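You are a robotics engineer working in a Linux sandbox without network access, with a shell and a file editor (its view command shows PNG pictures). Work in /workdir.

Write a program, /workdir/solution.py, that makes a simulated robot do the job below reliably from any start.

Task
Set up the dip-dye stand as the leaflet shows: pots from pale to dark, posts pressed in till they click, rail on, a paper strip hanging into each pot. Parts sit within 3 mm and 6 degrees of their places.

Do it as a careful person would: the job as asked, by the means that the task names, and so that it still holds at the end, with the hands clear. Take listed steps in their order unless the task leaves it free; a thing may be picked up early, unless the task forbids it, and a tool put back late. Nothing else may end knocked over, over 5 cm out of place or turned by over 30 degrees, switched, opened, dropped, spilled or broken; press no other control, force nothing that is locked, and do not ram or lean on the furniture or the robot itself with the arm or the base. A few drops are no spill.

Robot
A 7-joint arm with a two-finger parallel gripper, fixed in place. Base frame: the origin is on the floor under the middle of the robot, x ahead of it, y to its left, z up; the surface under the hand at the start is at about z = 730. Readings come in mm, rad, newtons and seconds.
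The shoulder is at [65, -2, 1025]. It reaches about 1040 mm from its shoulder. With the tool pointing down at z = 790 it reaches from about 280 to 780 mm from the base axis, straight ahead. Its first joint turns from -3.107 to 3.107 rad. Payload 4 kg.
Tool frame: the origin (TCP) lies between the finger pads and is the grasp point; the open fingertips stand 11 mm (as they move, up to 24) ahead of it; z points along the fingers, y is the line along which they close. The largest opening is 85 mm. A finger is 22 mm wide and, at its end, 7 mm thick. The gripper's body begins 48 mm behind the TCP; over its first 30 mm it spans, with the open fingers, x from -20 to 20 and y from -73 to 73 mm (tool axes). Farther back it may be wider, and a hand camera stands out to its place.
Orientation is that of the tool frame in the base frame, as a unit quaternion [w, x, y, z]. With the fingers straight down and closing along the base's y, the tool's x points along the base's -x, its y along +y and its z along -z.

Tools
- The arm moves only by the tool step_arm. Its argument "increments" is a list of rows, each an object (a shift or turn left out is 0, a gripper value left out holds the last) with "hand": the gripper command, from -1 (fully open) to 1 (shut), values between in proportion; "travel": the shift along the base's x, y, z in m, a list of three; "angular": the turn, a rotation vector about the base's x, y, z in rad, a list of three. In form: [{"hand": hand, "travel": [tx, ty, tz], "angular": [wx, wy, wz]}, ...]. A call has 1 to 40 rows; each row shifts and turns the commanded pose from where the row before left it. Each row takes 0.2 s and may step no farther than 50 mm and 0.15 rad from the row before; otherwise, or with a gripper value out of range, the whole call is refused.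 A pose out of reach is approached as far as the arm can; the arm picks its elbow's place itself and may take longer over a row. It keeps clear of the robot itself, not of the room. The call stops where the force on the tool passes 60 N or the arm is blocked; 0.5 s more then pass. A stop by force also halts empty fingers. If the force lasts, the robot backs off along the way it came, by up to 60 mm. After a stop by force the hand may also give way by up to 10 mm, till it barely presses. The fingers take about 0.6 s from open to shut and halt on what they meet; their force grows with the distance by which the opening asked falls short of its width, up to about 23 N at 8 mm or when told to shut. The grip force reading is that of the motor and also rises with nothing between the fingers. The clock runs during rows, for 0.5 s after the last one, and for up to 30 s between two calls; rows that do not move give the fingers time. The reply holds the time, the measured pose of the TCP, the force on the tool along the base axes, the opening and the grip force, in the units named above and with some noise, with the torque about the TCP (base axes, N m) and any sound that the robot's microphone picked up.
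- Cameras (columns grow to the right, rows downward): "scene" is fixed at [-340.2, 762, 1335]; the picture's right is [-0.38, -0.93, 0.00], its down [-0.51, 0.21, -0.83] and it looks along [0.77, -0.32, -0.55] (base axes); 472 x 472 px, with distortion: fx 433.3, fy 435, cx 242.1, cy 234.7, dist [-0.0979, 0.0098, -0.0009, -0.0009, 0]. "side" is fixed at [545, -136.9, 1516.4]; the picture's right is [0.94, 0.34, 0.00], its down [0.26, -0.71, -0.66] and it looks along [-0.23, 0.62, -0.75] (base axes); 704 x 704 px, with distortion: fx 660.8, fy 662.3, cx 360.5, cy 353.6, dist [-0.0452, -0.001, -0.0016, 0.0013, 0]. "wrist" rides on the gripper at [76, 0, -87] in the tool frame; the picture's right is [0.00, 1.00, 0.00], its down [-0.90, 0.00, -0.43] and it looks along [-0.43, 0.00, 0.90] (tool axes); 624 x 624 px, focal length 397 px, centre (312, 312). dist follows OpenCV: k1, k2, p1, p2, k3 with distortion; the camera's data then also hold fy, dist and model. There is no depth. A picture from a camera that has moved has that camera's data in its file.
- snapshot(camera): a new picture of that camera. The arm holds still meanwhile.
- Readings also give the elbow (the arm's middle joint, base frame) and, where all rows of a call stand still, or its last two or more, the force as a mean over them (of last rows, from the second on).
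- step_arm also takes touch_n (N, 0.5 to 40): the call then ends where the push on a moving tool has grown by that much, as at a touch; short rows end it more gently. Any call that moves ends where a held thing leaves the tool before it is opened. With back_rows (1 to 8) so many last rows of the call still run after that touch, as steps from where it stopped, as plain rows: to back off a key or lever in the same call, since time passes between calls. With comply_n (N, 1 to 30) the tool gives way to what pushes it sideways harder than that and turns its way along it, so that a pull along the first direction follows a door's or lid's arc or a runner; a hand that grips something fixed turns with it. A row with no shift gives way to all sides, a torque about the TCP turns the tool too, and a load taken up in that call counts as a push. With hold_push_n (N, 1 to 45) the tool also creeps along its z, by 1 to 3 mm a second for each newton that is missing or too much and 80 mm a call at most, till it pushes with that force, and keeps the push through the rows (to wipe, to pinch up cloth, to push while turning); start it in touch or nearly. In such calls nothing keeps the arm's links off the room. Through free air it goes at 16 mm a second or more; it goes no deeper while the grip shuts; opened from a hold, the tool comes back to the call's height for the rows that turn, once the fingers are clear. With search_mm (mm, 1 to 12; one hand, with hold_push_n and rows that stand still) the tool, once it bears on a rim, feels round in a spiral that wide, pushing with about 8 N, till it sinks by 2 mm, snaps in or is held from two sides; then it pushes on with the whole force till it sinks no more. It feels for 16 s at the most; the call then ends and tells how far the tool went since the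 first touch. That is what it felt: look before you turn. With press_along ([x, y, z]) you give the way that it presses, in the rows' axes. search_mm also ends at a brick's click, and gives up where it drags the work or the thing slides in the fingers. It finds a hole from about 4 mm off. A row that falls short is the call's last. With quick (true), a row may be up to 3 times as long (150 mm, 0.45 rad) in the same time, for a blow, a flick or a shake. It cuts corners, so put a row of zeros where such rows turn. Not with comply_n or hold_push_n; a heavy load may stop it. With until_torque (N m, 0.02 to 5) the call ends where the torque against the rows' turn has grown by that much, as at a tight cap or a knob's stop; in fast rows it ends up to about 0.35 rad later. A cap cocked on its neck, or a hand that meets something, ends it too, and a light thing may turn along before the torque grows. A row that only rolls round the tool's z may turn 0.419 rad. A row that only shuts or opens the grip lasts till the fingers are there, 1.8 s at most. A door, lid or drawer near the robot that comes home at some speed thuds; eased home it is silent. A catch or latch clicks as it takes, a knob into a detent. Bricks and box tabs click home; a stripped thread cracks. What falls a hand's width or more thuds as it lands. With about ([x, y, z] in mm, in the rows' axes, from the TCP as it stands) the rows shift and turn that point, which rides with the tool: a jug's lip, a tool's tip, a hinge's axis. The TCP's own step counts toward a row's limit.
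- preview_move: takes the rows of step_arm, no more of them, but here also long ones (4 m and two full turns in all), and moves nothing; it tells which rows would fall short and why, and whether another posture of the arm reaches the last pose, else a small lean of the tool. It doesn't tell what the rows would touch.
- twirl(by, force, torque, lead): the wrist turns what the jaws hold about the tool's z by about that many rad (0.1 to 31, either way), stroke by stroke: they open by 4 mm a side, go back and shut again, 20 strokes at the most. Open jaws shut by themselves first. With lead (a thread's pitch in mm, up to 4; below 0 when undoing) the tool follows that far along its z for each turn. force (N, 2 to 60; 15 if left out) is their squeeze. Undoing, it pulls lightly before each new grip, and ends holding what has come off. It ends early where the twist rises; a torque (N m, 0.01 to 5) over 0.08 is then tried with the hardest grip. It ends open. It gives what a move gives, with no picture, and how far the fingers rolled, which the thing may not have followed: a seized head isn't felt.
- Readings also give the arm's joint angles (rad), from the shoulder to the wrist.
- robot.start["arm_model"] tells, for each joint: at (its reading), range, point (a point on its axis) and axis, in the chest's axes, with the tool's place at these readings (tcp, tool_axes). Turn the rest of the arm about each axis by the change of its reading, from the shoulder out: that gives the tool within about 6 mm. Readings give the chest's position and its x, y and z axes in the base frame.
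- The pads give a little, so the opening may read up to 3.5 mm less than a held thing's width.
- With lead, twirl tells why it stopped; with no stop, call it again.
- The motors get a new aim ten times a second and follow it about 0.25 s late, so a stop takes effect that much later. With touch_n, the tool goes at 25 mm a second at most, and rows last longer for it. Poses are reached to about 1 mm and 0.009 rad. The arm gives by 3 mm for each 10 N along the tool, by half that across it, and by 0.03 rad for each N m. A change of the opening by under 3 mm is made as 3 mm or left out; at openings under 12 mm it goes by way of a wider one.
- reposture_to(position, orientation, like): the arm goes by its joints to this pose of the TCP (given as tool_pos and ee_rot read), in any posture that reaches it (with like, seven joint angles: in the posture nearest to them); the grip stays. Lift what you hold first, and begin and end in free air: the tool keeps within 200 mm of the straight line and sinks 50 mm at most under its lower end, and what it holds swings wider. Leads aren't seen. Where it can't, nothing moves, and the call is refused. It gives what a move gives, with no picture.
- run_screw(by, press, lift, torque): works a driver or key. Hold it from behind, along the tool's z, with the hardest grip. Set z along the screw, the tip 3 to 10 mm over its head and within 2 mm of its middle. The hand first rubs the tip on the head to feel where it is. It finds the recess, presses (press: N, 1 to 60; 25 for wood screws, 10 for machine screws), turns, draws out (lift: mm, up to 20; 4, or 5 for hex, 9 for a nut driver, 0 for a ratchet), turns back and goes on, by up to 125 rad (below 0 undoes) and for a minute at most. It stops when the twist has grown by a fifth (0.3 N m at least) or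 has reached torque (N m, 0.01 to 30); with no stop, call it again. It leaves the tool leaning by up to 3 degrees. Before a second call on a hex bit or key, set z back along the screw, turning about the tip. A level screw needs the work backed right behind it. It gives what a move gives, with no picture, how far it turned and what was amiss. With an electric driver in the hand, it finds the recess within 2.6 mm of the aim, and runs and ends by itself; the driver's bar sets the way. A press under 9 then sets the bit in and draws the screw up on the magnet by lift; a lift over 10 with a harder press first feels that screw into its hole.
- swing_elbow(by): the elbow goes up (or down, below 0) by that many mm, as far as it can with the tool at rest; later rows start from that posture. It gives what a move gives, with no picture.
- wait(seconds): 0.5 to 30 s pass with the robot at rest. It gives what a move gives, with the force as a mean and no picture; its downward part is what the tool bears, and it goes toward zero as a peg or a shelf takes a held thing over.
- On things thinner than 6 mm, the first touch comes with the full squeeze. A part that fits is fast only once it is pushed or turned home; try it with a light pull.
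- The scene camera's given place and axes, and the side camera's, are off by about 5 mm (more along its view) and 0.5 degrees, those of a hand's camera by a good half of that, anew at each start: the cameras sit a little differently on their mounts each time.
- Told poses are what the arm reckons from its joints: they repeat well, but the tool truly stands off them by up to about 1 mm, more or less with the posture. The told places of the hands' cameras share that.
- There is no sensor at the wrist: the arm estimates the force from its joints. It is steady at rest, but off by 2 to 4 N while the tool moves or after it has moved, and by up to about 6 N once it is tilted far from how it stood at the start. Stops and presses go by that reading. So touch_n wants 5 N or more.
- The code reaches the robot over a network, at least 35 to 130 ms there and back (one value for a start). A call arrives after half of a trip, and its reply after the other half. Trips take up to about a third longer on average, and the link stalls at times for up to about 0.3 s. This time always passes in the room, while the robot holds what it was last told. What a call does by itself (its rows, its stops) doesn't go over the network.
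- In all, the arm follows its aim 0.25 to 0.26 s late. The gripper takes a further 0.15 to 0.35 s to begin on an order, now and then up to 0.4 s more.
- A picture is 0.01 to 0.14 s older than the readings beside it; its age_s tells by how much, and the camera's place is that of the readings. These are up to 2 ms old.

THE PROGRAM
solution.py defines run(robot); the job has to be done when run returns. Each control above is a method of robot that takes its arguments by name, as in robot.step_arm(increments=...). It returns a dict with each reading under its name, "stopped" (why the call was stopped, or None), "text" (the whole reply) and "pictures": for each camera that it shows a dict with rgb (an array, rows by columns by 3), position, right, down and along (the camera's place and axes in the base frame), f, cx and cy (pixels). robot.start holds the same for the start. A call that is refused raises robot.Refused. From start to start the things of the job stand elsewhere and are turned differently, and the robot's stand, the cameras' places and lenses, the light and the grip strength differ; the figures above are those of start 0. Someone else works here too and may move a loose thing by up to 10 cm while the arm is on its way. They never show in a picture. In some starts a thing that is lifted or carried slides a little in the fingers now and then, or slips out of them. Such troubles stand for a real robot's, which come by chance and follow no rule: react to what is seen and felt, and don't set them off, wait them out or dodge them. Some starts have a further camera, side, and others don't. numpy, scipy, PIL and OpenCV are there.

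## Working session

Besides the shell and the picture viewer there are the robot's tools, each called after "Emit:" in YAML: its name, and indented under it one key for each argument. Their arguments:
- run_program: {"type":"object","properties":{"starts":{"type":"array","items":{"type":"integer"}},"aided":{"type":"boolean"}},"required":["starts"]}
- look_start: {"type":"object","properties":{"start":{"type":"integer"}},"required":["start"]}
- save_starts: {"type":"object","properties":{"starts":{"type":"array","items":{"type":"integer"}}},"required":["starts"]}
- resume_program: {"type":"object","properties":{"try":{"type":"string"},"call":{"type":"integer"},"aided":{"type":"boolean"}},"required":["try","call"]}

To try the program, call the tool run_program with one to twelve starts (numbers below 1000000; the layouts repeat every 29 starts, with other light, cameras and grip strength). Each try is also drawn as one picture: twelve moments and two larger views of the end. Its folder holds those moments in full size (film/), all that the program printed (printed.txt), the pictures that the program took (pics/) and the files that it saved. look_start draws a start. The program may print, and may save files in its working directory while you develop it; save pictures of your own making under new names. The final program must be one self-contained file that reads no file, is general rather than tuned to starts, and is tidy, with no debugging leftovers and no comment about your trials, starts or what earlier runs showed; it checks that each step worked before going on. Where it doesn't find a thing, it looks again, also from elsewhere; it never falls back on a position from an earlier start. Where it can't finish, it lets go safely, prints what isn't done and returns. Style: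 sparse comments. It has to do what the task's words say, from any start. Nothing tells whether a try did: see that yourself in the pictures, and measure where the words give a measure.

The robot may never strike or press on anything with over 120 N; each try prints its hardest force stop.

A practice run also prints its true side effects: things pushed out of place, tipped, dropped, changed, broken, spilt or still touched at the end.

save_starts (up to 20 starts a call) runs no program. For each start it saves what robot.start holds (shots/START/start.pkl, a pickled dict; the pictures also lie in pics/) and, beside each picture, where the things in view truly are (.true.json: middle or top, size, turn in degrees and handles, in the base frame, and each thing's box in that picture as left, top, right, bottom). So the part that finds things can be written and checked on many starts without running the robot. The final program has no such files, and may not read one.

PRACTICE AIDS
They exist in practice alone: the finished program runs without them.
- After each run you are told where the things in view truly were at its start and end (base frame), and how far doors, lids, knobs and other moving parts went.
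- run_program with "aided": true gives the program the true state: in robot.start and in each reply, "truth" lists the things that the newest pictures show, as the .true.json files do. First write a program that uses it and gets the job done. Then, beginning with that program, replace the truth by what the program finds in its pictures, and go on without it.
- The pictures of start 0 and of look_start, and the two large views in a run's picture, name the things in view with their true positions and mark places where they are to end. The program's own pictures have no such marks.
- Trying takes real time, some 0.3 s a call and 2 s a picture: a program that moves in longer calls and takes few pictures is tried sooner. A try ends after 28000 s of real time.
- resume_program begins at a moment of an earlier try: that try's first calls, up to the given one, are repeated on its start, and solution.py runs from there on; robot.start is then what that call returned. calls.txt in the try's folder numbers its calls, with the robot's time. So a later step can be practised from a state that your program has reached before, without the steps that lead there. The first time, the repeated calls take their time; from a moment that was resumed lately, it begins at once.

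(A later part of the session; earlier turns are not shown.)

View /workdir/pics/v1.png

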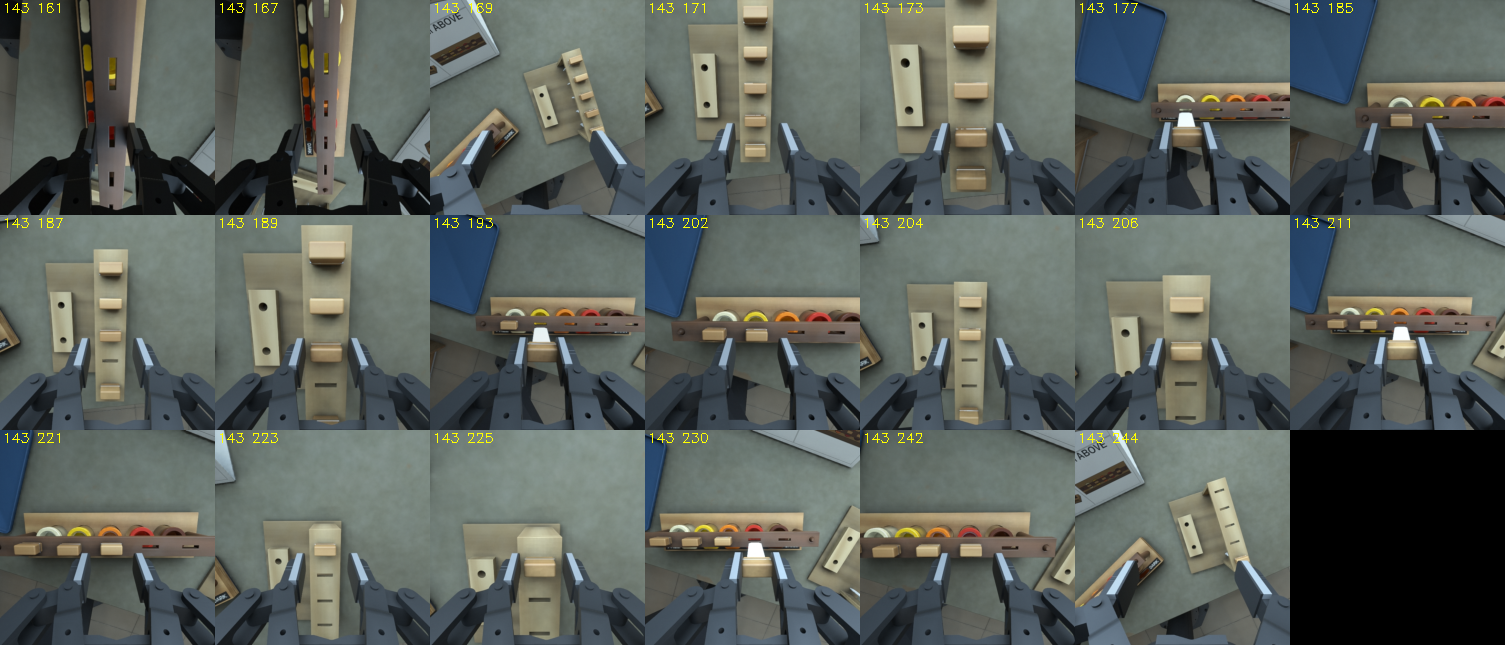

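```bash
cd /workdir && wc -l src/*.py solution.py && cat build.sh && cat src/f_job.py
```

```text
   104 src/a_head.py
   136 src/b_arm.py
   198 src/c_shapes.py
   235 src/d_vision.py
    33 src/dbg.py
   191 src/e_parts.py
   444 src/f_job.py
    22 src/g_dbg.py
    89 src/mech.py
  1278 solution.py
  2730 total
#!/bin/bash
cd /workdir/src
if [ "$1" = final ]; then cat [a-f]_*.py | grep -v '#DBG$' > ../solution.py
elif [ "$1" = drops ]; then cat a_head.py dbg.py [b-g]_*.py > ../solution.py
else cat a_head.py dbg.py [b-f]_*.py > ../solution.py; fi
cd /tmp && python -c "import ast;ast.parse(open('/workdir/solution.py').read())" && wc -l /workdir/solution.py


# ---- The job

SAFE = TABLE + 180
LOOKOUTS = [(0, 60), (-300, 20), (300, 20), (-160, -110), (160, -110), (-180, 170), (180, 170), (-480, 0), (480, 0)]


class Job:
    def __init__(self, robot):
        self.robot, self.arm = robot, Arm(robot)
        self.mount, self.calibrated = np.zeros(6), False
        self.base = self.holder = None
        self.placed, self.loose, self.lost, self.tried = set(), {}, {}, []
        self.held = self.hold = self.source = None

    def snap(self):
        reply = self.robot.snapshot(camera='wrist')
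        keep(inspect.stack()[1].function, reply, tool=(self.arm.tool.p, self.arm.tool.R), width=self.arm.width, mount=self.mount, base=self.base and (self.base.p, self.base.R), hold=self.hold and (self.hold.p, self.hold.R))  #DBG
        return Picture(reply['pictures']['wrist'], self.mount)

    def fingers(self):
        return [self.arm.tool(solid) for solid in finger_solids(self.arm.width)]

    def solids(self, over=TABLE):
        """The bodies of the placed parts that reach over this height."""
        bodies = [(self.base @ part.place)(solid) for part in self.placed for solid in part.solids]
        return [body for body in bodies if body[:, 2].max() > over]

    def others(self):
        """The kinds and poses of the parts that are placed or waiting."""
        return ([(type(part), self.base @ part.place) for part in self.placed]
                + [(kind, pose) for kind, poses in self.loose.items() for pose in poses])

    def obstacles(self):
        blocks = [(self.base, BASE_BLOCKS)]
        if self.holder:
            blocks.append((self.holder, HOLDER_BLOCKS + [STORED_STRIPS_BLOCK] * (Strip not in self.loose)))
        return ([(frame @ Pose(top), half, 0) for frame, own in blocks for top, half in own]
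                + [kind.obstacle(pose) for kind, pose in self.others()])

    def look_at(self, point, heading, distance):
        turns = [attitude(heading, lean) for lean in np.radians([*range(22, 51, 4), *range(18, -11, -4)])]
        tools = [Pose(point - R @ (distance * CAMERA_AXIS + CAMERA_AT), R) for R in turns]
        self.arm.straighten()
        self.arm.travel(min(tools, key=effort), SAFE, opening=85)
        return self.snap().without(self.fingers())

    def survey(self, centre):
        """A picture from above, aimed short so that the fingers hide little round centre."""
        return self.look_at(centre - turn(azimuth(centre) * UP) @ [55, 0, 0], azimuth(centre), 380)

    def guesses_at_base(self):
        """Where the base may be: by the fixed cameras, then by looking round with the hand's."""
        start, yaws = self.robot.start['tool_pos'], np.radians(np.arange(0, 360, 3))
        if self.base is not None:
            yield self.base.p
        for camera in ('scene', 'side'):
            if camera in self.robot.start['pictures']:
                picture = Picture(self.robot.snapshot(camera=camera)['pictures'][camera])
                for _, pose in picture.search(BASE_EDGES, [*start[:2], BASE_TOP], 600, yaws, 4.0):
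                    log(' fixed', camera, _, fmt(pose))  #DBG
                    yield pose.p
        for swing in (0, -0.6, 0.6, -1.2, 1.2):
            yield turn((azimuth(start) + swing) * UP) @ [560, 0, BASE_TOP]

    def find_base(self):
        """Finds the base and, from four views of it, how the hand's camera sits."""
        for centre in self.guesses_at_base():
            pictures = [self.look_at(centre, azimuth(centre), 400)]
            found = pictures[0].search(BASE_EDGES, centre, 220, np.radians(np.arange(0, 360, 2)), 3.0)
            log(' base search', [(s, fmt(p)) for s, p in found])  #DBG
            if not found or found[0][0] < 0.3:
                continue
            self.base = found[0][1]
            heading = facing(self.base.turned(np.pi / 2)).yaw
            for swing, distance in ((-1.2, 260), (0, 230), (1.2, 260)):
                pictures.append(self.look_at(self.base.p, heading + swing, distance))
            mount, base, support = calibrate([picture.without(self.solids()) for picture in pictures], self.base)
            log(' calibrated', mount[:3], np.degrees(mount[3:]), fmt(base), support, true_of(base, 'base'))  #DBG
            if support > 0.7:
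                self.mount, self.base, self.calibrated = mount, base, True
                return
        raise Missing('the base was not found')

    def site(self, picture, part):
        """Where the picture shows this part's place to be."""
        prior = Pose.level(*self.base.p[:2], BASE_TOP, self.base.yaw)
        base = picture.without(self.solids()).fit(BASE_EDGES, prior, spread(1.5, 0.5, 0.02, 0.3))
        log('   base', fmt(base), true_of(base, 'base'))  #DBG
        if base.support < 0.65:
            self.calibrated = False
            raise Trouble('the base is not where it was')
        self.base = base
        if isinstance(part, Strip):
            picture = picture.without(self.solids(RAIL_TOP + 10))
            rail = picture.fit(RAIL_EDGES, base @ RAIL.place, spread(1, 0.5, 0.05, 0.3), (4, 2.5, 2))
            log('   rail', fmt(rail), true_of(rail, 'slotted'))  #DBG
            if rail.support < 0.45:
                raise Trouble('the rail is not where it was')
            base = rail @ RAIL.place.inverse()
        return base @ part.place

    def is_new(self, part, pose):
        return all(pose.apart(other) > 12 for kind, other in self.others() if kind is type(part))

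    def failures(self, part, pose):
        """How often such a part could not be picked up there."""
        return sum(kind is type(part) and pose.apart(other) < 6 for kind, other in self.tried)

    def take_stock(self, part, centre):
        """Notes the parts of this kind that wait near centre."""
        picture = self.survey(centre)
        if part.stored:
            self.holder = picture.locate(HOLDER_EDGES, centre, 220)
        self.loose[type(part)] = []
        self.loose[type(part)] = [pose for pose in part.spot(picture, centre, self.holder) if self.is_new(part, pose)]

    def hunt(self, part, centre):
        """This part where it has strayed to near centre, standing or lying, as seen from three sides; or None."""
        ground = Pose.level(*centre[:2], TABLE + 20, azimuth(centre))
        pictures = [self.look_at(ground([x, y, 0]), ground.yaw, 330) for x, y in ((0, -100), (-130, 0), (0, 100))]
        best, top = None, 0
        for way, height in [(way, height) for way in [*part.ways, part] for height in way.heights]:
            views = Views([picture.without(self.solids(TABLE + height + 4)) for picture in pictures])
            for pose in views.strays(way, [*centre[:2], TABLE + height]):
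                pose.way = way
                credit = way.credit(views.pictures, pose) - 0.1 * self.failures(part, pose)
                rank = (credit - 0.58) * (1 if way is part else 2)
                free = way is part or clearance(pose(way.skin), [(self.base, BASE_BLOCKS[0][1], 0)]) > 0
                if credit > 0.5: log('   stray', height, [part, *part.ways].index(way), fmt(pose), round(credit, 2), free, true_of(pose, part))  #DBG
                if rank > top and free and self.is_new(part, pose):
                    best, top = pose, rank
            if top > 0.44:
                break
        return best

    def waiting(self, part):
        loose = self.loose.get(type(part), [])
        loose.sort(key=lambda pose: (self.failures(part, pose), np.linalg.norm(pose.p - SHOULDER)))
        pose = part.choose([pose for pose in loose if self.failures(part, pose) < 2], self.pending())
        if pose:
            loose.remove(pose)
        return pose

    def searches(self, part):
        """What one way after the other of looking for this part turns up."""
        if part in self.lost:
            yield self.hunt(part, self.lost[part].p)
        yield self.waiting(part)
        for lookout in [part.home, *LOOKOUTS]:
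            self.take_stock(part, self.base([*lookout, 20]))
            yield self.waiting(part)
            if part.stored and self.holder:
                break
        for lookout in LOOKOUTS:
            yield self.hunt(part, self.base([*lookout, 20]))
        raise Missing('it was not found')

    def recognise(self, thing, pose):
        picture = self.snap().without(self.fingers() + self.solids(pose.p[2]))
        seen = picture.fit(thing.edges, pose, spread(3, 3, 0.3, 3 if thing.keyed else 0.1), (10, 6, 4, 2.5, 2))
        log('   recognise', fmt(seen), (seen.p - pose.p).round(1), true_of(seen, CURRENT[0]))  #DBG
        if seen.support < thing.proof or seen.seen < 0.25 or not thing.resembles(picture, seen):
            self.loose.pop(type(thing), None)
            raise Trouble('it is not where it was')
        return seen.settled()

    def grasp(self, thing, pose, tool_for):
        """Takes hold of a part that stands, or lies, about at pose, and lifts it."""
        arm = self.arm
        arm.straighten()
        arm.travel(tool_for(pose).lifted(thing.hover), SAFE, opening=thing.opening)
        for _ in range(3):
            before, pose = pose, self.recognise(thing, pose)
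            if pose.apart(before) < 1.5:
                break
        arm.approach(tool_for(pose), 7, thing.spare)
        pose = self.recognise(thing, pose)
        if np.linalg.norm(tool_for(pose).p - arm.tool.p) > 1.2:
            arm.approach(tool_for(pose), 3, thing.spare)
        arm.fingers(thing.squeeze)
        self.held, self.source, self.hold = thing, pose, arm.tool.inverse() @ pose
        self.hold.p[1] = 0
        self.feel_hold()
        arm.go(arm.aim.lifted(thing.draw), step=20)

    def room(self, tool, opening):
        return clearance(tool(hand_points(opening)), self.obstacles())

    def trouble_with(self, tool, opening, room):
        """What speaks against bringing the hand to this pose: strain, and less than this room round it."""
        return effort(tool, 120) + 4 * max(room - self.room(tool, opening), 0)

    def lay_out(self, way, pose):
        """Moves a lying part to the emptied tray, with its head towards the robot, and tells where."""
        arm, centre = self.arm, self.base([*Pot.home, 20])
        tray = self.survey(centre).locate(TRAY_EDGES, centre, 200)
        if tray is None:
            raise Trouble('the tray was not found')
        spots = [tray @ Pose.level(x, 0, TRAY_FLOOR + way.rise, yaw) @ Pose([-50, 0, 0])
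                 for x in (-20, 20) for yaw in way.yaws]
        spot = min(spots, key=lambda spot: self.trouble_with(way.low_grasp(spot), way.opening, 25)
                   + 30 * abs(wrap(spot.yaw - azimuth(spot.p))))
        leans = np.radians(np.arange(-60, 61, 10))
        grips = [(along, heading, lean) for along in way.grips for heading in (0, np.pi) for lean in leans]
        grip = min(grips, key=lambda grip: self.trouble_with(way.tool_for(pose, *grip), way.opening, 10)
                   + self.trouble_with(way.tool_for(spot, *grip), way.opening, 10) + 5 * abs(grip[2]))
        log('   lay_out', fmt(spot), np.round(grip, 2), 'costs', self.trouble_with(way.low_grasp(spot), way.opening, 25), self.trouble_with(way.tool_for(pose, *grip), way.opening, 10), self.trouble_with(way.tool_for(spot, *grip), way.opening, 10))  #DBG
        if self.room(way.tool_for(pose, *grip), way.opening) < -3:
            raise Trouble('the hand cannot get at it')
        self.grasp(way, pose, lambda seen: way.tool_for(seen, *grip))
        goal = spot.nudged([0, 0, 0, way.roll, 0, 0]) @ self.hold.inverse()
        arm.travel(goal.lifted(20), SAFE + 15, step=40)
        arm.sink(28, 6, 28)
        arm.fingers(way.opening)
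        arm.go(arm.aim.shifted(-30 * arm.aim.R[:, 2]), step=12)
        self.let_go()
        return spot @ Pose([50, 0, 0])

    def fetch(self, part):
        """Takes the part by its head; a lying one is first moved if the hand has no room there."""
        for _ in range(4):
            pose = next(filter(None, self.searches(part)))
            way = pose.way or part
            self.tried.append((type(part), pose))
            if way is part:
                return self.grasp(part, part.turned_for_grasp(pose.settled(), self.obstacles()), part.tool_for)
            awkward = way.roll or pose.R[2, 0] > 0.05 or abs(wrap(pose.yaw - azimuth(pose.p))) > 1
            if awkward or self.trouble_with(way.low_grasp(pose), way.opening, 6) > 0:
                self.lost[part] = self.lay_out(way, pose)
                continue
            self.grasp(way, pose, way.low_grasp)
            self.held, self.source, self.hold = part, self.source @ FOOT_FIRST, self.hold @ FOOT_FIRST
            return None
        raise Trouble('it could not be picked up')

    def holding(self):
        return self.held is not None and abs(self.arm.width - self.held.width) < 4

    def feel_hold(self):
        if not self.holding():
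            raise Trouble('it is not in the fingers')

    def see_hold(self, picture, part):
        """Measures how the part sits in the fingers, where it may have slid or turned."""
        self.feel_hold()
        freedom = np.r_[2, 0.5, 2, np.radians([0.5, 2, 0.3])]
        expected = self.arm.tool @ self.hold
        seen = first = picture.fit(part.held_edges, expected, freedom)
        log('   held', fmt(seen), (expected.inverse() @ seen).p, np.degrees(turn_of(expected.R.T @ seen.R)), true_of(seen, part))  #DBG

        def worth(fit):
            off = expected.inverse() @ fit
            across, _, down = off(part.grip) - part.grip
            return (fit.support * min(fit.seen / max(first.seen, 0.01), 1)
                    - 0.065 * min(np.hypot(down / 2, off.tilt / 0.035), 3) - 0.01 * across ** 2)

        if seen.support < part.unmoved:
            slides = [expected @ Pose(part.grip + [0, 0, z], turn([0, pitch, 0])) @ Pose(-part.grip)
                      for z in range(-30, 13, 3) for pitch in np.radians(range(-12, 13, 2))]
            fits = [picture.fit(part.held_edges, slide, freedom, (5, 3, 2)) for slide in slides]
            seen = max([first, *fits], key=worth)
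            log('   slid', fmt(seen), (expected.inverse() @ seen).p, np.degrees(turn_of(expected.R.T @ seen.R)))  #DBG
        if seen.support < 0.4:
            raise Trouble('it cannot be made out in the fingers')
        self.hold = self.arm.tool.inverse() @ seen
        return picture.without(self.fingers() + [seen(solid) for solid in part.solids])

    def deliver(self, part):
        arm, gap = self.arm, part.gap

        def lookout(place):
            return place @ Pose([-part.back, 0, part.entry + gap]) @ self.hold.inverse()

        place = self.base @ part.place
        spare = part.level - place(part.feet[0])[2] - part.entry - gap
        usual = facing(place).yaw - place.yaw
        spin = min((usual, usual + np.pi), key=lambda spin: max(effort(lookout(place.turned(spin)), spare), 10))
        over = lookout(place.turned(spin)).lifted(spare)
        arm.travel(over, over.p[2], step=part.pace)
        for _ in range(9):
            place = self.site(self.see_hold(self.snap(), part), part).turned(spin)
            over = lookout(place)
            log('   miss', round(self.miss(over, part.feet), 2), 'above', round(arm.tool.p[2] - over.p[2], 1))  #DBG
            if self.miss(over, part.feet) > 4 or arm.tool.p[2] > over.p[2] + 10:
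                arm.go(over.lifted(max(arm.tool.p[2] - over.p[2], 0)), over, step=7, touch_n=8)
            elif self.seat(part, place @ self.hold.inverse()):
                return
            else:
                gap = part.gap if gap < part.gap else 0.6 * part.gap
                over = lookout(place)
                arm.go(arm.aim.lifted(over.p[2] - arm.tool.p[2]), over, step=15)
        raise Trouble('it would not go into its place')

    def miss(self, goal, points):
        """How far these points of the held part are to the side of where they would be with the tool at goal."""
        points = self.hold(points)
        return np.linalg.norm((goal(points) - self.arm.tool(points))[:, :2], axis=1).max()

    def align(self, goal, points, heights, slack):
        for height in heights:
            self.arm.steer(goal.lifted(height), self.hold(points.mean(0)))
            log('   steer', round(self.miss(goal, points), 2))  #DBG
            if self.miss(goal, points) < slack:
                break

    def seat(self, part, goal):
        """Lowers the part into its place and tells whether it went all the way."""
        arm = self.arm

        def short():
            return arm.tool.p[2] - goal.p[2]

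        arm.go(goal.lifted(part.entry + 7), step=15)
        self.align(goal, part.feet, part.entry + np.array([4, 3, 2.5, 2]), part.slack)
        arm.sink(short() + 6, 7, 10 if part.entry > 20 else 30)
        if part.leeway < short() < part.entry + 3 and not isinstance(part, Strip):
            log('   caught', round(short(), 1), 'miss', round(self.miss(goal, part.feet), 2))  #DBG
            arm.grope()
        self.feel_hold()
        log('   short', round(short(), 1), 'miss', round(self.miss(goal, part.feet), 2))  #DBG
        if short() > part.leeway:
            return False
        if isinstance(part, Strip):
            self.align(goal, part.grip[None], [short() + 1.5] * 3, 0.5)
        return True

    def press_home(self, part):
        """Presses a post that has not clicked yet with the shut fingertips on its pin."""
        arm = self.arm
        for force in (30, 40):
            if 'snap' in arm.heard:
                return
            place = facing(self.site(self.look(part), part))
            R = attitude(place.yaw, 0)
            over = Pose(place([0, 0, PIN + 8]) - R @ [0, 3, fingertip(0)], R)
            arm.travel(over.lifted(25), SAFE, opening=0)
            arm.go(over)
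            arm.sink(35, force, 35)
            self.let_go()
        if 'snap' not in arm.heard:
            raise Trouble('it did not click')

    def let_go(self):
        """Opens the fingers on what they hold and lifts the hand clear."""
        arm, rise = self.arm, 0
        if self.held is not None:
            arm.fingers(self.held.opening)
            rise = self.held.hover * (arm.aim.p[2] < SAFE)
            self.held = self.hold = None
        arm.go(within_reach(arm.aim.lifted(max(rise, SAFE - arm.aim.p[2]))), step=35)

    def sits(self, picture, part):
        place = self.site(picture.without([(self.base @ part.place)(solid) for solid in part.solids]), part)
        seen = picture.fit(part.edges, place, spread(2, 1, 0.5, 3 if part.keyed else 0.1))
        off = place.inverse() @ seen
        log('   sits', fmt(seen), off.p, np.degrees([off.yaw, off.tilt]), true_of(seen, part))  #DBG
        near = np.linalg.norm(off.p) < 3 and max(abs(off.yaw), off.tilt) < np.radians(5.5)
        return near and seen.support > part.proof * 0.9

    def look(self, part):
        place = facing(self.base @ part.place)
        return self.look_at(place.p, place.yaw, 330 if part is RAIL else 220)

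    def install(self, part):
        lost = self.lost.get(part)
        if not (lost and lost.apart(self.base @ part.place) < 120 and self.sits(self.look(part), part)):
            self.fetch(part)
            self.tried.pop()
            self.arm.heard = ''
            self.deliver(part)
            if isinstance(part, Post) and 'snap' not in self.arm.heard:
                self.arm.sink(18, 25, 18)
            self.let_go()
            self.lost[part] = self.base @ part.place
            if not self.sits(self.snap().without(self.fingers()), part):
                raise Trouble('it does not sit in its place')
        if isinstance(part, Post):
            self.press_home(part)
        self.placed.add(part)

    def review(self, stage):
        """Strikes those parts of a finished stage off the placed ones that no longer sit."""
        picture = self.look_at(self.base(stage[len(stage) // 2].place.p), facing(self.base.turned(np.pi / 2)).yaw, 260)
        self.placed -= {part for part in stage if not self.sits(picture, part)}

    def recover(self, part):
        """Puts back what is still held, or notes where it was lost."""
        arm = self.arm
        if self.holding():
            goal = self.source @ self.hold.inverse()
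            level = max(part.level + np.linalg.norm(self.hold(part.feet.mean(0))), SAFE)
            try:
                arm.travel(goal.lifted(self.held.draw), level, step=part.pace)
                arm.sink(self.held.draw + 5, 8)
            except Trouble:
                if self.holding():
                    return
        if self.held is not None:
            self.lost[part] = arm.tool
        self.let_go()

    def do(self, part):
        """Installs the part, trying anew after each trouble."""
        trouble = None
        for _ in range(7):
            log('PART', part.name, _); CURRENT[0] = part  #DBG
            try:
                if trouble:
                    self.recover(part)
                if self.held is not None:
                    continue
                if not self.calibrated:
                    self.find_base()
                self.install(part)
                if part in (POTS[-1], STRIPS[-1]):
                    self.review(POTS if part in POTS else STRIPS)
                return
            except Missing:
                raise
            except (Trouble, self.robot.Refused) as new:
                log('TROUBLE', new)  #DBG
                print('TROUBLE', part.name, new)  #DBG
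                trouble = new
        raise Trouble(trouble)

    def pending(self):
        return [part for part in PARTS if part not in self.placed]


def run(robot):
    job = Job(robot)
    job.placed = set(PARTS[:SKIP])  #DBG
    try:
        for _ in range(2 * len(PARTS)):
            if job.pending():
                job.do(job.pending()[0])
    except Trouble as trouble:
        print('Stopped:', trouble)
        with contextlib.suppress(Trouble, robot.Refused):
            job.recover(job.pending()[0] if job.pending() else STRIPS[-1])
    undone = ', '.join(part.name for part in job.pending())
    print(f'Not done: {undone}' if undone else 'The stand is set up.')
```

```bash
cd /workdir && cat src/e_parts.py src/c_shapes.py
```

```text
# ---- The parts

def facing(pose):
    """The same pose or its half turn, whichever the wrist reaches better."""
    return pose.turned(np.pi * round(wrap(azimuth(pose.p) + 0.5 - pose.yaw) / np.pi))


class Thing:
    """What is looked for and grasped.

    Its edges prove it if that share of them agrees. At its skin points it has its tone: hue in degrees,
    saturation and brightness. A wide search looks for its outline at these yaws and slopes.
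    """
    spare, keyed = 0.0, False
    middle, yaws, slopes, freedom = 0.0, (0.0,), (0.0,), spread(3, 6, 3, 4)

    def colour(self, picture, pose):
        return picture.colour(pose(self.skin))

    def mismatch(self, rgb):
        (red, green, blue), (hue, saturation, brightness) = rgb, self.tone
        off_hue = wrap(np.arctan2(np.sqrt(3) * (green - blue), 2 * red - green - blue) - np.radians(hue))
        own = np.ptp(rgb) / max(rgb)
        return ((off_hue * min(saturation, own) / 0.07) ** 2 + ((own - saturation) / 0.12) ** 2
                + (np.log(max(rgb) / brightness) / 0.25) ** 2)

    def resembles(self, picture, pose):
        return True

    def credit(self, pictures, pose):
        """How well these pictures bear out a pose that was fitted to them."""
        colours = [self.colour(picture, pose) for picture in pictures if self.resembles(picture, pose)]
        mismatches = [self.mismatch(rgb) for rgb in colours if rgb is not None]
        return pose.support - 0.02 * np.median(mismatches or 100) - 0.4 * max(0.65 - pose.seen, 0)


class Lying(Thing):
    """A way in which a post or a strip can lie, with its axis rise over the ground."""
    hover, draw, spare, proof, keyed = 60.0, 40.0, 6.0, 0.55, True
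    middle, yaws, slopes = 45.0, np.radians(np.arange(0, 360, 5)), np.radians(np.arange(-66, 67, 6))
    heights, freedom = (25, 80, 135), np.r_[4, 4, 6, np.radians([0.1, 8, 4])]

    def __init__(self, edges, outline, tone, rise, width, squeeze, grips, roll=0.0):
        self.edges, self.outline, self.tone = edges, outline, tone
        self.skin = block(range(28, 80, 3), (0,), (10 if roll else 0,))
        self.rise, self.width, self.squeeze, self.grips, self.roll = rise, width, squeeze, grips, roll
        self.opening = width + 8

    def tool_for(self, pose, along, heading, lean):
        R = pose.unrolled().R @ attitude(heading, lean)
        tip = pose([along, 0, 2 + 11 * abs(np.sin(lean)) - self.rise])
        return Pose(tip - fingertip(self.width) * R[:, 2], R)

    def low_grasp(self, pose):
        """The grasp from behind its head, with which it can be turned upright."""
        return self.tool_for(pose, 12, 0, np.radians(65))


class Part(Thing):
    """A part's x axis is the heading of the hand that holds it.

    pad is the point of the tool that goes to its point grip; feet are the points that enter its place,
    by entry; it is carried with them at level, and looked at gap over its place and back from it.
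    It is first looked for round home, in the base's frame, or as stored in the holder's.
    If it strays, it may stand with its origin at one of the heights, or lie in one of the ways.
    """
    pad, grip = np.array([0, 0, 5.0]), np.array([0, 0, -12.0])
    lean, pace, gap, back, squeeze, leeway, unmoved = 15, 40, 14.0, 0.0, 0.0, 4.0, 0.87
    home, stored, heights, ways = (310, 0), (), (), ()

    def __init__(self, name, x, z, yaw):
        self.name, self.place = name, Pose.level(x, 0, z, yaw)

    def tool_for(self, pose):
        """The grasp with the least lean that the arm can also lift from."""
        turns = [pose.R @ attitude(0, lean) for lean in np.radians(np.arange(self.lean, 41 if self.lean else 1, 2))]
        tools = [Pose(pose(self.grip) - R @ self.pad, R) for R in turns]
        return min(tools, key=lambda tool: effort(tool, max(self.hover, self.draw)))

    @classmethod
    def obstacle(cls, pose):
        half, radius, top = cls.footprint
        return pose.lifted(top), half, radius

    def turned_for_grasp(self, pose, obstacles):
        """A round part may be taken from the side where the hand has room."""
        if self.keyed:
            return facing(pose)
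        hand, ahead = hand_points(self.opening), pose.turned(azimuth(pose.p) - pose.yaw)

        def cost(swing):
            tool = self.tool_for(ahead.turned(swing))
            return 3 * abs(swing) - 2 * min(clearance(tool(hand), obstacles), 10) + effort(tool, self.hover)
        return ahead.turned(min(np.radians(np.arange(-90, 91, 10)), key=cost))

    def choose(self, found, pending):
        return found[0] if found else None

    def spot(self, picture, centre, holder):
        """Such parts where they are kept."""
        fits = [picture.fit(self.edges, holder @ Pose.level(*at, np.pi / 2), spread(1.5, 0.3, 0.3, 2), (4, 2.5, 2))
                for at in (self.stored if holder else ())]
        log('   in holder', [round(f.support, 2) for f in fits])  #DBG
        return [pose for pose in fits if pose.support > 0.55]


class Pot(Part):
    width, opening, hover, draw, pace = 45.0, 63.0, 60.0, 20.0, 30
    feet, entry, slack, level = np.array([[0, 0, -POT_HEIGHT]]), SEAT_DEPTH, 0.7, TABLE + 104
    edges = outline = POT_EDGES
    held_edges, solids, proof, footprint = staticmethod(held_pot_edges), [POT_SOLID], 0.6, ((0, 0), 23, 0)
    home, heights, skin = (-320, 45), (68,), circle(0, 0, 0, 20, 40)[:, :3]
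    TONES = [(62, 0.1, 220), (52, 0.82, 205), (29, 0.82, 215), (2, 0.7, 165), (6, 0.36, 82)]

    def __init__(self, name, index):
        super().__init__(name, SEATS[index], POT_HEIGHT - SEAT_DEPTH, 0)
        self.tone = self.TONES[index]

    def resembles(self, picture, pose):
        rgb = self.colour(picture, pose)
        log('   resembles', rgb, rgb is not None and [round(pot.mismatch(rgb)) for pot in POTS])  #DBG
        return rgb is not None and self.mismatch(rgb) < min(pot.mismatch(rgb) for pot in POTS) + 10

    def spot(self, picture, centre, holder):
        found = []
        for score, guess in picture.search(POT_EDGES, [*centre[:2], TABLE + 60], 260, count=10):
            pose = picture.fit(POT_EDGES, guess, spread(3, 3, 0.1, 0.1))
            pose.colour = self.colour(picture, pose)
            if score > 0.3: log('   pot', round(score, 2), fmt(pose), pose.colour)  #DBG
            if score > 0.45 and pose.support > self.proof and pose.colour is not None:
                found.append(pose)
        return found

    def choose(self, found, pending):
        pots = [part for part in pending if isinstance(part, Pot)]
        costs = np.array([[pot.mismatch(pose.colour) for pose in found] for pot in pots]).reshape(len(pots), -1)
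        log('   costs', costs.round(0).tolist())  #DBG
        pairs = zip(*linear_sum_assignment(costs))
        return next((found[j] for i, j in pairs if pots[i] is self and costs[i, j] < 40), None)


class Post(Part):
    width, opening, hover, draw, back = 18.0, 34.0, 75.0, 25.0, 16.0
    feet, entry, slack, level = np.array([[0, 0, -POST_BODY - PEG]]), PEG, 0.45, TABLE + 138
    edges = held_edges = staticmethod(post_edges)
    solids, proof, unmoved, footprint = [POST_SOLID], 0.5, 0.75, ((0, 0), 9, PIN)
    stored = [(-48, y, 109) for y in (-35, 35)]
    outline, heights = np.vstack([circle(0, 0, 0, 9, 28), circle(0, 0, PIN, 2.2, 8)]), (111,)
    tone, skin = (18, 0.2, 95), circle(0, 0, 0, 6.5, 16)[:, :3]
    ways = [Lying(lying_post_edges, ended(lying_post_edges([43, 0, 1000]), 9, 0, POST_BODY), tone,
                  rise=9, width=18, squeeze=0, grips=(12, 43, 74))]


class Rail(Part):
    width, opening, hover, draw, pace = 28.0, 45.0, 60.0, 15.0, 30
    pad, grip, lean = np.array([0, 0, 20.5]), np.array([0, 0, -6.0]), 0
    feet, entry, slack, level = np.array([[x, 0, -RAIL_HEIGHT] for x in (-POST_X, POST_X)]), PIN, 0.9, TABLE + 158
    edges = held_edges = outline = RAIL_EDGES
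    solids, proof, unmoved, footprint = [RAIL_SOLID], 0.5, 0.55, ((176, 14), 0, 0)
    home, keyed, tone, skin = (15, 110), True, (16, 0.2, 105), block(range(-150, 151, 10), (-9, 9), (0,))
    heights, yaws, slopes = (25, 75), np.radians(np.arange(0, 180, 1.5)), np.radians(np.arange(-30, 31, 1.5))

    def spot(self, picture, centre, holder):
        guesses = picture.search(RAIL_EDGES, [*centre[:2], TABLE + RAIL_HEIGHT], 200, self.yaws, count=3)
        fits = [picture.fit(RAIL_EDGES, guess, spread(3, 0.5, 0.05, 1)) for _, guess in guesses]
        log('   rails', [(round(g[0], 2), fmt(f)) for g, f in zip(guesses, fits)])  #DBG
        return [pose for pose in fits if pose.support > 0.75 and pose.seen > 0.7][:1]


class Strip(Part):
    width, opening, squeeze, hover, draw = 27.5, 40.0, 21.5, 55.0, 96.0
    pad, grip = np.array([-3, 0, 19.0]), np.array([0, 0, -10.0])
    feet, entry, slack, level = np.array([[0, 0, -STRIP_LENGTH]]), STRIP_LENGTH - CLIP_HEIGHT, 0.6, TABLE + 152
    edges, held_edges = staticmethod(clip_edges), staticmethod(held_strip_edges)
    solids, proof, gap, footprint = [CLIP_SOLID, BLADE_SOLID], 0.45, 28.0, ((6, 14), 0, 0)
    stored, keyed, leeway, unmoved = [(45, 42 * k, 120) for k in range(-2, 3)], True, 10.0, 0.7
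    outline, heights, yaws = CLIP_EDGES, (125,), np.radians(np.arange(0, 180, 6))
    tone, skin = (33, 0.38, 195), block((-3, 0, 3), range(-10, 11, 4), (0,))
    ways = [Lying(FLAT_STRIP_EDGES, ended(FLAT_STRIP_EDGES, 10, 0, STRIP_LENGTH), (50, 0.03, 235),
                  rise=6, width=27.5, squeeze=21.5, grips=(10,)),
            Lying(EDGEWISE_STRIP_EDGES, ended(EDGEWISE_STRIP_EDGES, 1.5, 0, STRIP_LENGTH), (50, 0.03, 200),
                  rise=13, width=12, squeeze=7, grips=(10,), roll=np.radians(35))]


POTS = [Pot(f'the {name} pot', i) for i, name in enumerate(('cream', 'yellow', 'orange', 'red', 'brown'))]
POSTS = [Post('the left post', -POST_X, POST_BODY, np.pi / 2), Post('the right post', POST_X, POST_BODY, np.pi / 2)]
RAIL = Rail('the rail', 0, POST_BODY + RAIL_HEIGHT, 0)
STRIPS = [Strip(f'strip {i + 1}', x, POST_BODY + RAIL_HEIGHT + CLIP_HEIGHT, np.pi / 2) for i, x in enumerate(SEATS)]
PARTS = [*POTS, *POSTS, RAIL, *STRIPS]


# ---- Shapes
# An edge is a row of: point, tangent, the way out of its face, and +1 or -1 if that face is the brighter or darker.

def edge_rows(points, tangents, outs, shade):
    points = np.asarray(points, float)
    columns = [np.broadcast_to(c, points.shape) for c in (points, tangents, outs)]
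    return np.column_stack(columns + [np.full(len(points), shade)])


def line(a, b, out, step, shade=0):
    a, b = np.array(a, float), np.array(b, float)
    length = np.linalg.norm(b - a)
    count = max(2, round(length / step))
    return edge_rows(a + np.outer((np.arange(count) + 0.5) / count, b - a), (b - a) / length, out, shade)


def circle(x, y, z, radius, count, shade=0, hole=False):
    a = np.arange(count) * 2 * np.pi / count
    radial = np.column_stack([np.cos(a), np.sin(a), 0 * a])
    return edge_rows([x, y, z] + radius * radial, np.cross(UP, radial), -radial if hole else radial, shade)


def rectangle(x, y, z, length, width, step, shade=0, hole=False, corner=1.0, end_step=None):
    a, b, way = length / 2, width / 2, -1 if hole else 1
    sides = []
    for s in (-1, 1):
        side, end = y + s * b, x + s * a
        sides += [line([x - a + corner, side, z], [x + a - corner, side, z], [0, s * way, 0], step, shade),
                  line([end, y - b + corner, z], [end, y + b - corner, z], [s * way, 0, 0], end_step or step, shade)]
    return np.vstack(sides)


def block(x, y, z):
    return np.array([[a, b, c] for a in x for b in y for c in z], float)


def cylinder(radius, low, high):
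    return np.vstack([circle(0, 0, z, radius, 16)[:, :3] for z in (low, high)])


# Origins: the middle of the top of base, rail, pot and clip; a post's shoulder; the foot of holder and tray.
SEATS = PITCH * np.arange(-2, 3)
SWATCH_Y = -36.7
BASE_EDGES = np.vstack(
    [rectangle(0, 0, 0, 360, 96, 6, 1, end_step=3), rectangle(0, SWATCH_Y, 0, 350.4, 17.8, 8, -1, end_step=3)]
    + [circle(x, 0, 0, 22.9, 28, 1, hole=True) for x in SEATS]
    + [circle(x, 0, 0, 6.4, 16, 1, hole=True) for x in (-POST_X, POST_X)]
    + [circle(x + s * 13.7, SWATCH_Y, 0, 6.3, 12, 1)[[0, 1, 11] if s > 0 else [5, 6, 7]]
       for x in SEATS[:4] for s in (-1, 1)])
RAIL_EDGES = np.vstack(
    [rectangle(0, 0, 0, 352, 28, 5, end_step=3)]
    + [rectangle(x, 0, 0, 23, 5, 3, hole=True, end_step=1) for x in SEATS]
    + [circle(x, 0, 0, 4.8, 12, hole=True) for x in (-POST_X, POST_X)])
POT_EDGES = np.vstack([circle(0, 0, -1.3, 22.9, 48), circle(0, 0, 0, 16.9, 48, hole=True)])
HOLDER_EDGES = np.vstack(
    [rectangle(0, 0, 6, 160, 230, 7), rectangle(-48, 0, 24, 40, 120, 4), rectangle(45, 0, 100, 44, 220, 4)])
TRAY_EDGES = rectangle(0, 0, 12, 187, 227, 5, corner=10)
CLIP_EDGES = rectangle(0, 0, -0.5, 12.2, 27.0, 1, corner=2.0, end_step=1.5)

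POT_HEIGHT, SEAT_DEPTH = 56.0, 10.0
POST_BODY, PEG, PIN = 86.0, 12.0, 18.0
RAIL_HEIGHT, CLIP_HEIGHT, STRIP_LENGTH = 12.0, 20.0, 108.0
TRAY_FLOOR, RAIL_TOP = 4.0, BASE_TOP + POST_BODY + RAIL_HEIGHT
# What the hand keeps clear of, each by the middle of its top and its half sides: base, leaflet, table, holder.
BASE_BLOCKS = [((0, 0, 0), (180, 48)), ((0, 400, 240), (260, 150)), ((0, 0, -34), (2000, 2000))]
HOLDER_BLOCKS = [((0, 0, 6), (80, 115)), ((-48, 0, 24), (20, 60)), ((45, 0, 100), (22, 110))]
STORED_STRIPS_BLOCK = (45, 0, 120), (14, 90)
POT_SOLID = cylinder(24, -POT_HEIGHT, 0)
POST_SOLID = np.vstack([cylinder(10, -POST_BODY, 0), cylinder(5, 0, PIN)])
RAIL_SOLID = block((-177, 177), (-15, 15), (-RAIL_HEIGHT, 0))
CLIP_SOLID = block((-8, 8), (-15.5, 15.5), (-CLIP_HEIGHT, 0))
BLADE_SOLID = block((-2, 2), (-11, 11), (-STRIP_LENGTH, -CLIP_HEIGHT))


def mirrored(z, corners, step, shade=0):
    """A shape that is the same on both sides of the x axis, from the corners (x, y) of one side in rising x."""
    edges = []
    for (x0, y0), (x1, y1) in zip(corners, corners[1:]):
        out = np.array([y0 - y1, x1 - x0, 0]) / np.hypot(x1 - x0, y1 - y0)
        edges += [line([x0, s * y0, z], [x1, s * y1, z], out * [1, s, 1], step, shade) for s in (-1, 1)]
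    return np.vstack(edges)


# A lying part keeps its origin, with x towards its foot.
FOOT_FIRST = Pose([0, 0, 0], turn([0, -np.pi / 2, 0]))
FLAT_STRIP_EDGES = np.vstack([mirrored(4, [(0, 0), (0, 12), (1.5, 13.5), (19, 13.5)], 2),
                              mirrored(1, [(23, 10.5), (102, 10.5), (108.3, 5.5), (108.3, 0)], 3, 1),
                              mirrored(6, [(19.6, 8), (19.6, 0)], 2, -1)])
EDGEWISE_STRIP_EDGES = np.vstack([rectangle(10, 0, 13, 20, 12, 1.5), mirrored(10, [(24, 1.5), (98, 1.5)], 3, 1)])


def ended(edges, half, low, high):
    """These edges, with crosswise ones that speak against sides which run on beyond low and high."""
    xs = np.r_[np.arange(low - 4, low - 44, -3.5), np.arange(high + 4, high + 44, 3.5)]
    return np.vstack([edges, edge_rows(block(xs, (-half, half), (0,)), [0, 1, 0], [1, 0, 0], 0)])


def flanks(eye, radius, low, high, step):
    """The two lines that bound an upright cylinder as seen from eye."""
    far = np.hypot(eye[0], eye[1])
    if far < radius + 5:
        return np.zeros((0, 10))
    front = np.array([eye[0], eye[1], 0]) / far
    outs = [front * radius / far + s * np.cross(UP, front) * np.sqrt(1 - (radius / far) ** 2) for s in (-1, 1)]
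    return np.vstack([line(radius * out + low * UP, radius * out + high * UP, out, step) for out in outs])


def near_arc(eye, radius, z, count):
    rim = circle(0, 0, z, radius, count)
    return rim[rim[:, 6:9] @ eye > radius + 5]


def post_edges(eye):
    shoulder = circle(0, 0, 0, 9, 28)
    shoulder = shoulder[shoulder[:, 6:9] @ eye > -0.6 * np.hypot(eye[0], eye[1])]
    return np.vstack([shoulder, circle(0, 0, PIN, 2.2, 12), near_arc(eye, 9, 0.7 - POST_BODY, 56),
                      flanks(eye, 9, -POST_BODY, -30, 4), flanks(eye, 4, 2, PIN - 5, 3)])


def lying_post_edges(eye):
    eye = FOOT_FIRST.inverse()(eye)
    edges = [flanks(eye, 9, 1 - POST_BODY, -1, 3.5), flanks(eye, 4, 2, PIN - 5, 2),
             flanks(eye, 6, 2 - POST_BODY - PEG, -POST_BODY - 3, 2)]
    for radius, z, end in ((2.2, PIN, 1), (8.8, 0, 1), (8.8, -POST_BODY, -1), (5.3, -POST_BODY - PEG, -1)):
        rim = circle(0, 0, z, radius, 16)
        rim = rim[(rim[:, 6:9] @ eye > 0) != (end * (eye[2] - z) > 0)]
        rim[:, 6:9] += end * UP
        edges.append(rim)
    edges = np.vstack(edges)
    return np.column_stack([FOOT_FIRST(edges[:, i:i + 3]) for i in (0, 3, 6)] + [edges[:, 9]])


def held_pot_edges(eye):
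    """A pot's rim, with what shows of the dye's edge inside it."""
    dye = circle(0, 0, -15.6, 13.8, 48, hole=True)
    at_rim = dye[:, :2] + (eye[:2] - dye[:, :2]) * 15.6 / (eye[2] + 15.6)
    return np.vstack([POT_EDGES, dye[np.linalg.norm(at_rim, axis=1) < 14.5]])


def clip_edges(eye):
    """A clip's top, with the foot of the side that faces the eye."""
    side = np.sign(eye[0])
    foot = line([side * 5.7, -11, -CLIP_HEIGHT], [side * 5.7, 11, -CLIP_HEIGHT], [side, 0, 0], 3)
    return np.vstack([CLIP_EDGES, foot]) if abs(eye[0]) > 25 else CLIP_EDGES


def held_strip_edges(eye):
    """The clip's rear edge and what shows of the paper under it."""
    shown = max(-CLIP_HEIGHT - 6.5 * (eye[2] + CLIP_HEIGHT) / max(eye[0] - 6.5, 1) - 5, -90)
    tip = -STRIP_LENGTH
    return np.vstack([line([-6, -11, -0.7], [-6, 11, -0.7], [-1, 0, 0], 2),
                      line([5.6, -7, -CLIP_HEIGHT], [5.6, 7, -CLIP_HEIGHT], [0, 0, -1], 2, -1),
                      line([1, -4, tip], [1, 4, tip], [0, 0, -1], 0.7)]
                     + [line([0.5, s * 10.05, tip + 10], [0.5, s * 10.05, shown], [0, s, 0], 4) for s in (-1, 1)]
                     + [line([0.7, s * 5.8, tip + 0.8], [0.7, s * 9.2, tip + 4.2], [0, s, -1], 0.8) for s in (-1, 1)])


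def fingertip(opening):
    """How far the fingertips stand ahead of the TCP."""
    return np.sqrt(57 ** 2 - (opening / 2 - 5) ** 2) - 32.5


def finger_solids(opening):
    tip, half = fingertip(opening), opening / 2
    solids = []
    for s in (-1, 1):
        solids.append(block((-12, 12), (s * half, s * (half + 9)), (tip - 38, tip + 1)))
        solids.append(block((-14, 14), (s * (half + 1), s * (half + 18)), (tip - 45, tip - 15)))
        solids.append(np.vstack([block((-19, 19), (s * (half + 2), s * (half + 45)), (tip - 44,)),
                                 block((-19, 19), (s * 8, s * 73), (-60,))]))
    return solids + [block((-30, 19), (-45, 45), (-60, -54))]


def hand_points(opening):
    """Points all through the fingers, the gripper, its camera and the wrist."""
    def filled(*spans):
        return block(*[np.linspace(low, high, int(np.ceil((high - low) / 9)) + 1) for low, high in spans])

    tip, half = fingertip(opening), opening / 2
    side = np.vstack([filled((-11, 11), (half, half + 7), (tip - 38, tip)),
                      filled((-13, 13), (half, half + 16), (tip - 45, tip - 20)),
                      filled((-19, 19), (half, half + 42), (-48, tip - 46))])
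    body, camera = filled((-20, 20), (-66, 66), (-78, -48)), filled((50, 100), (-24, 24), (-125, -75))
    wrist = [circle(0, 0, z, 38 if z > -150 else 48, 24)[:, :3] for z in range(-80, -320, -10)]
    return np.vstack([side, side * [1, -1, 1], body, camera, *wrist])


def clearance(points, obstacles):
    """How far the points keep from obstacles, each a rounded block: pose of its top, half sides and radius."""
    room = np.inf
    for top, half, radius in obstacles:
        local = top.inverse()(points)
        beyond = np.abs(local[:, :2]) - half
        aside = np.linalg.norm(np.maximum(beyond, 0), axis=1) + np.minimum(beyond.max(1), 0) - radius
        room = min(room, np.maximum(aside, local[:, 2]).min())
    return room
```

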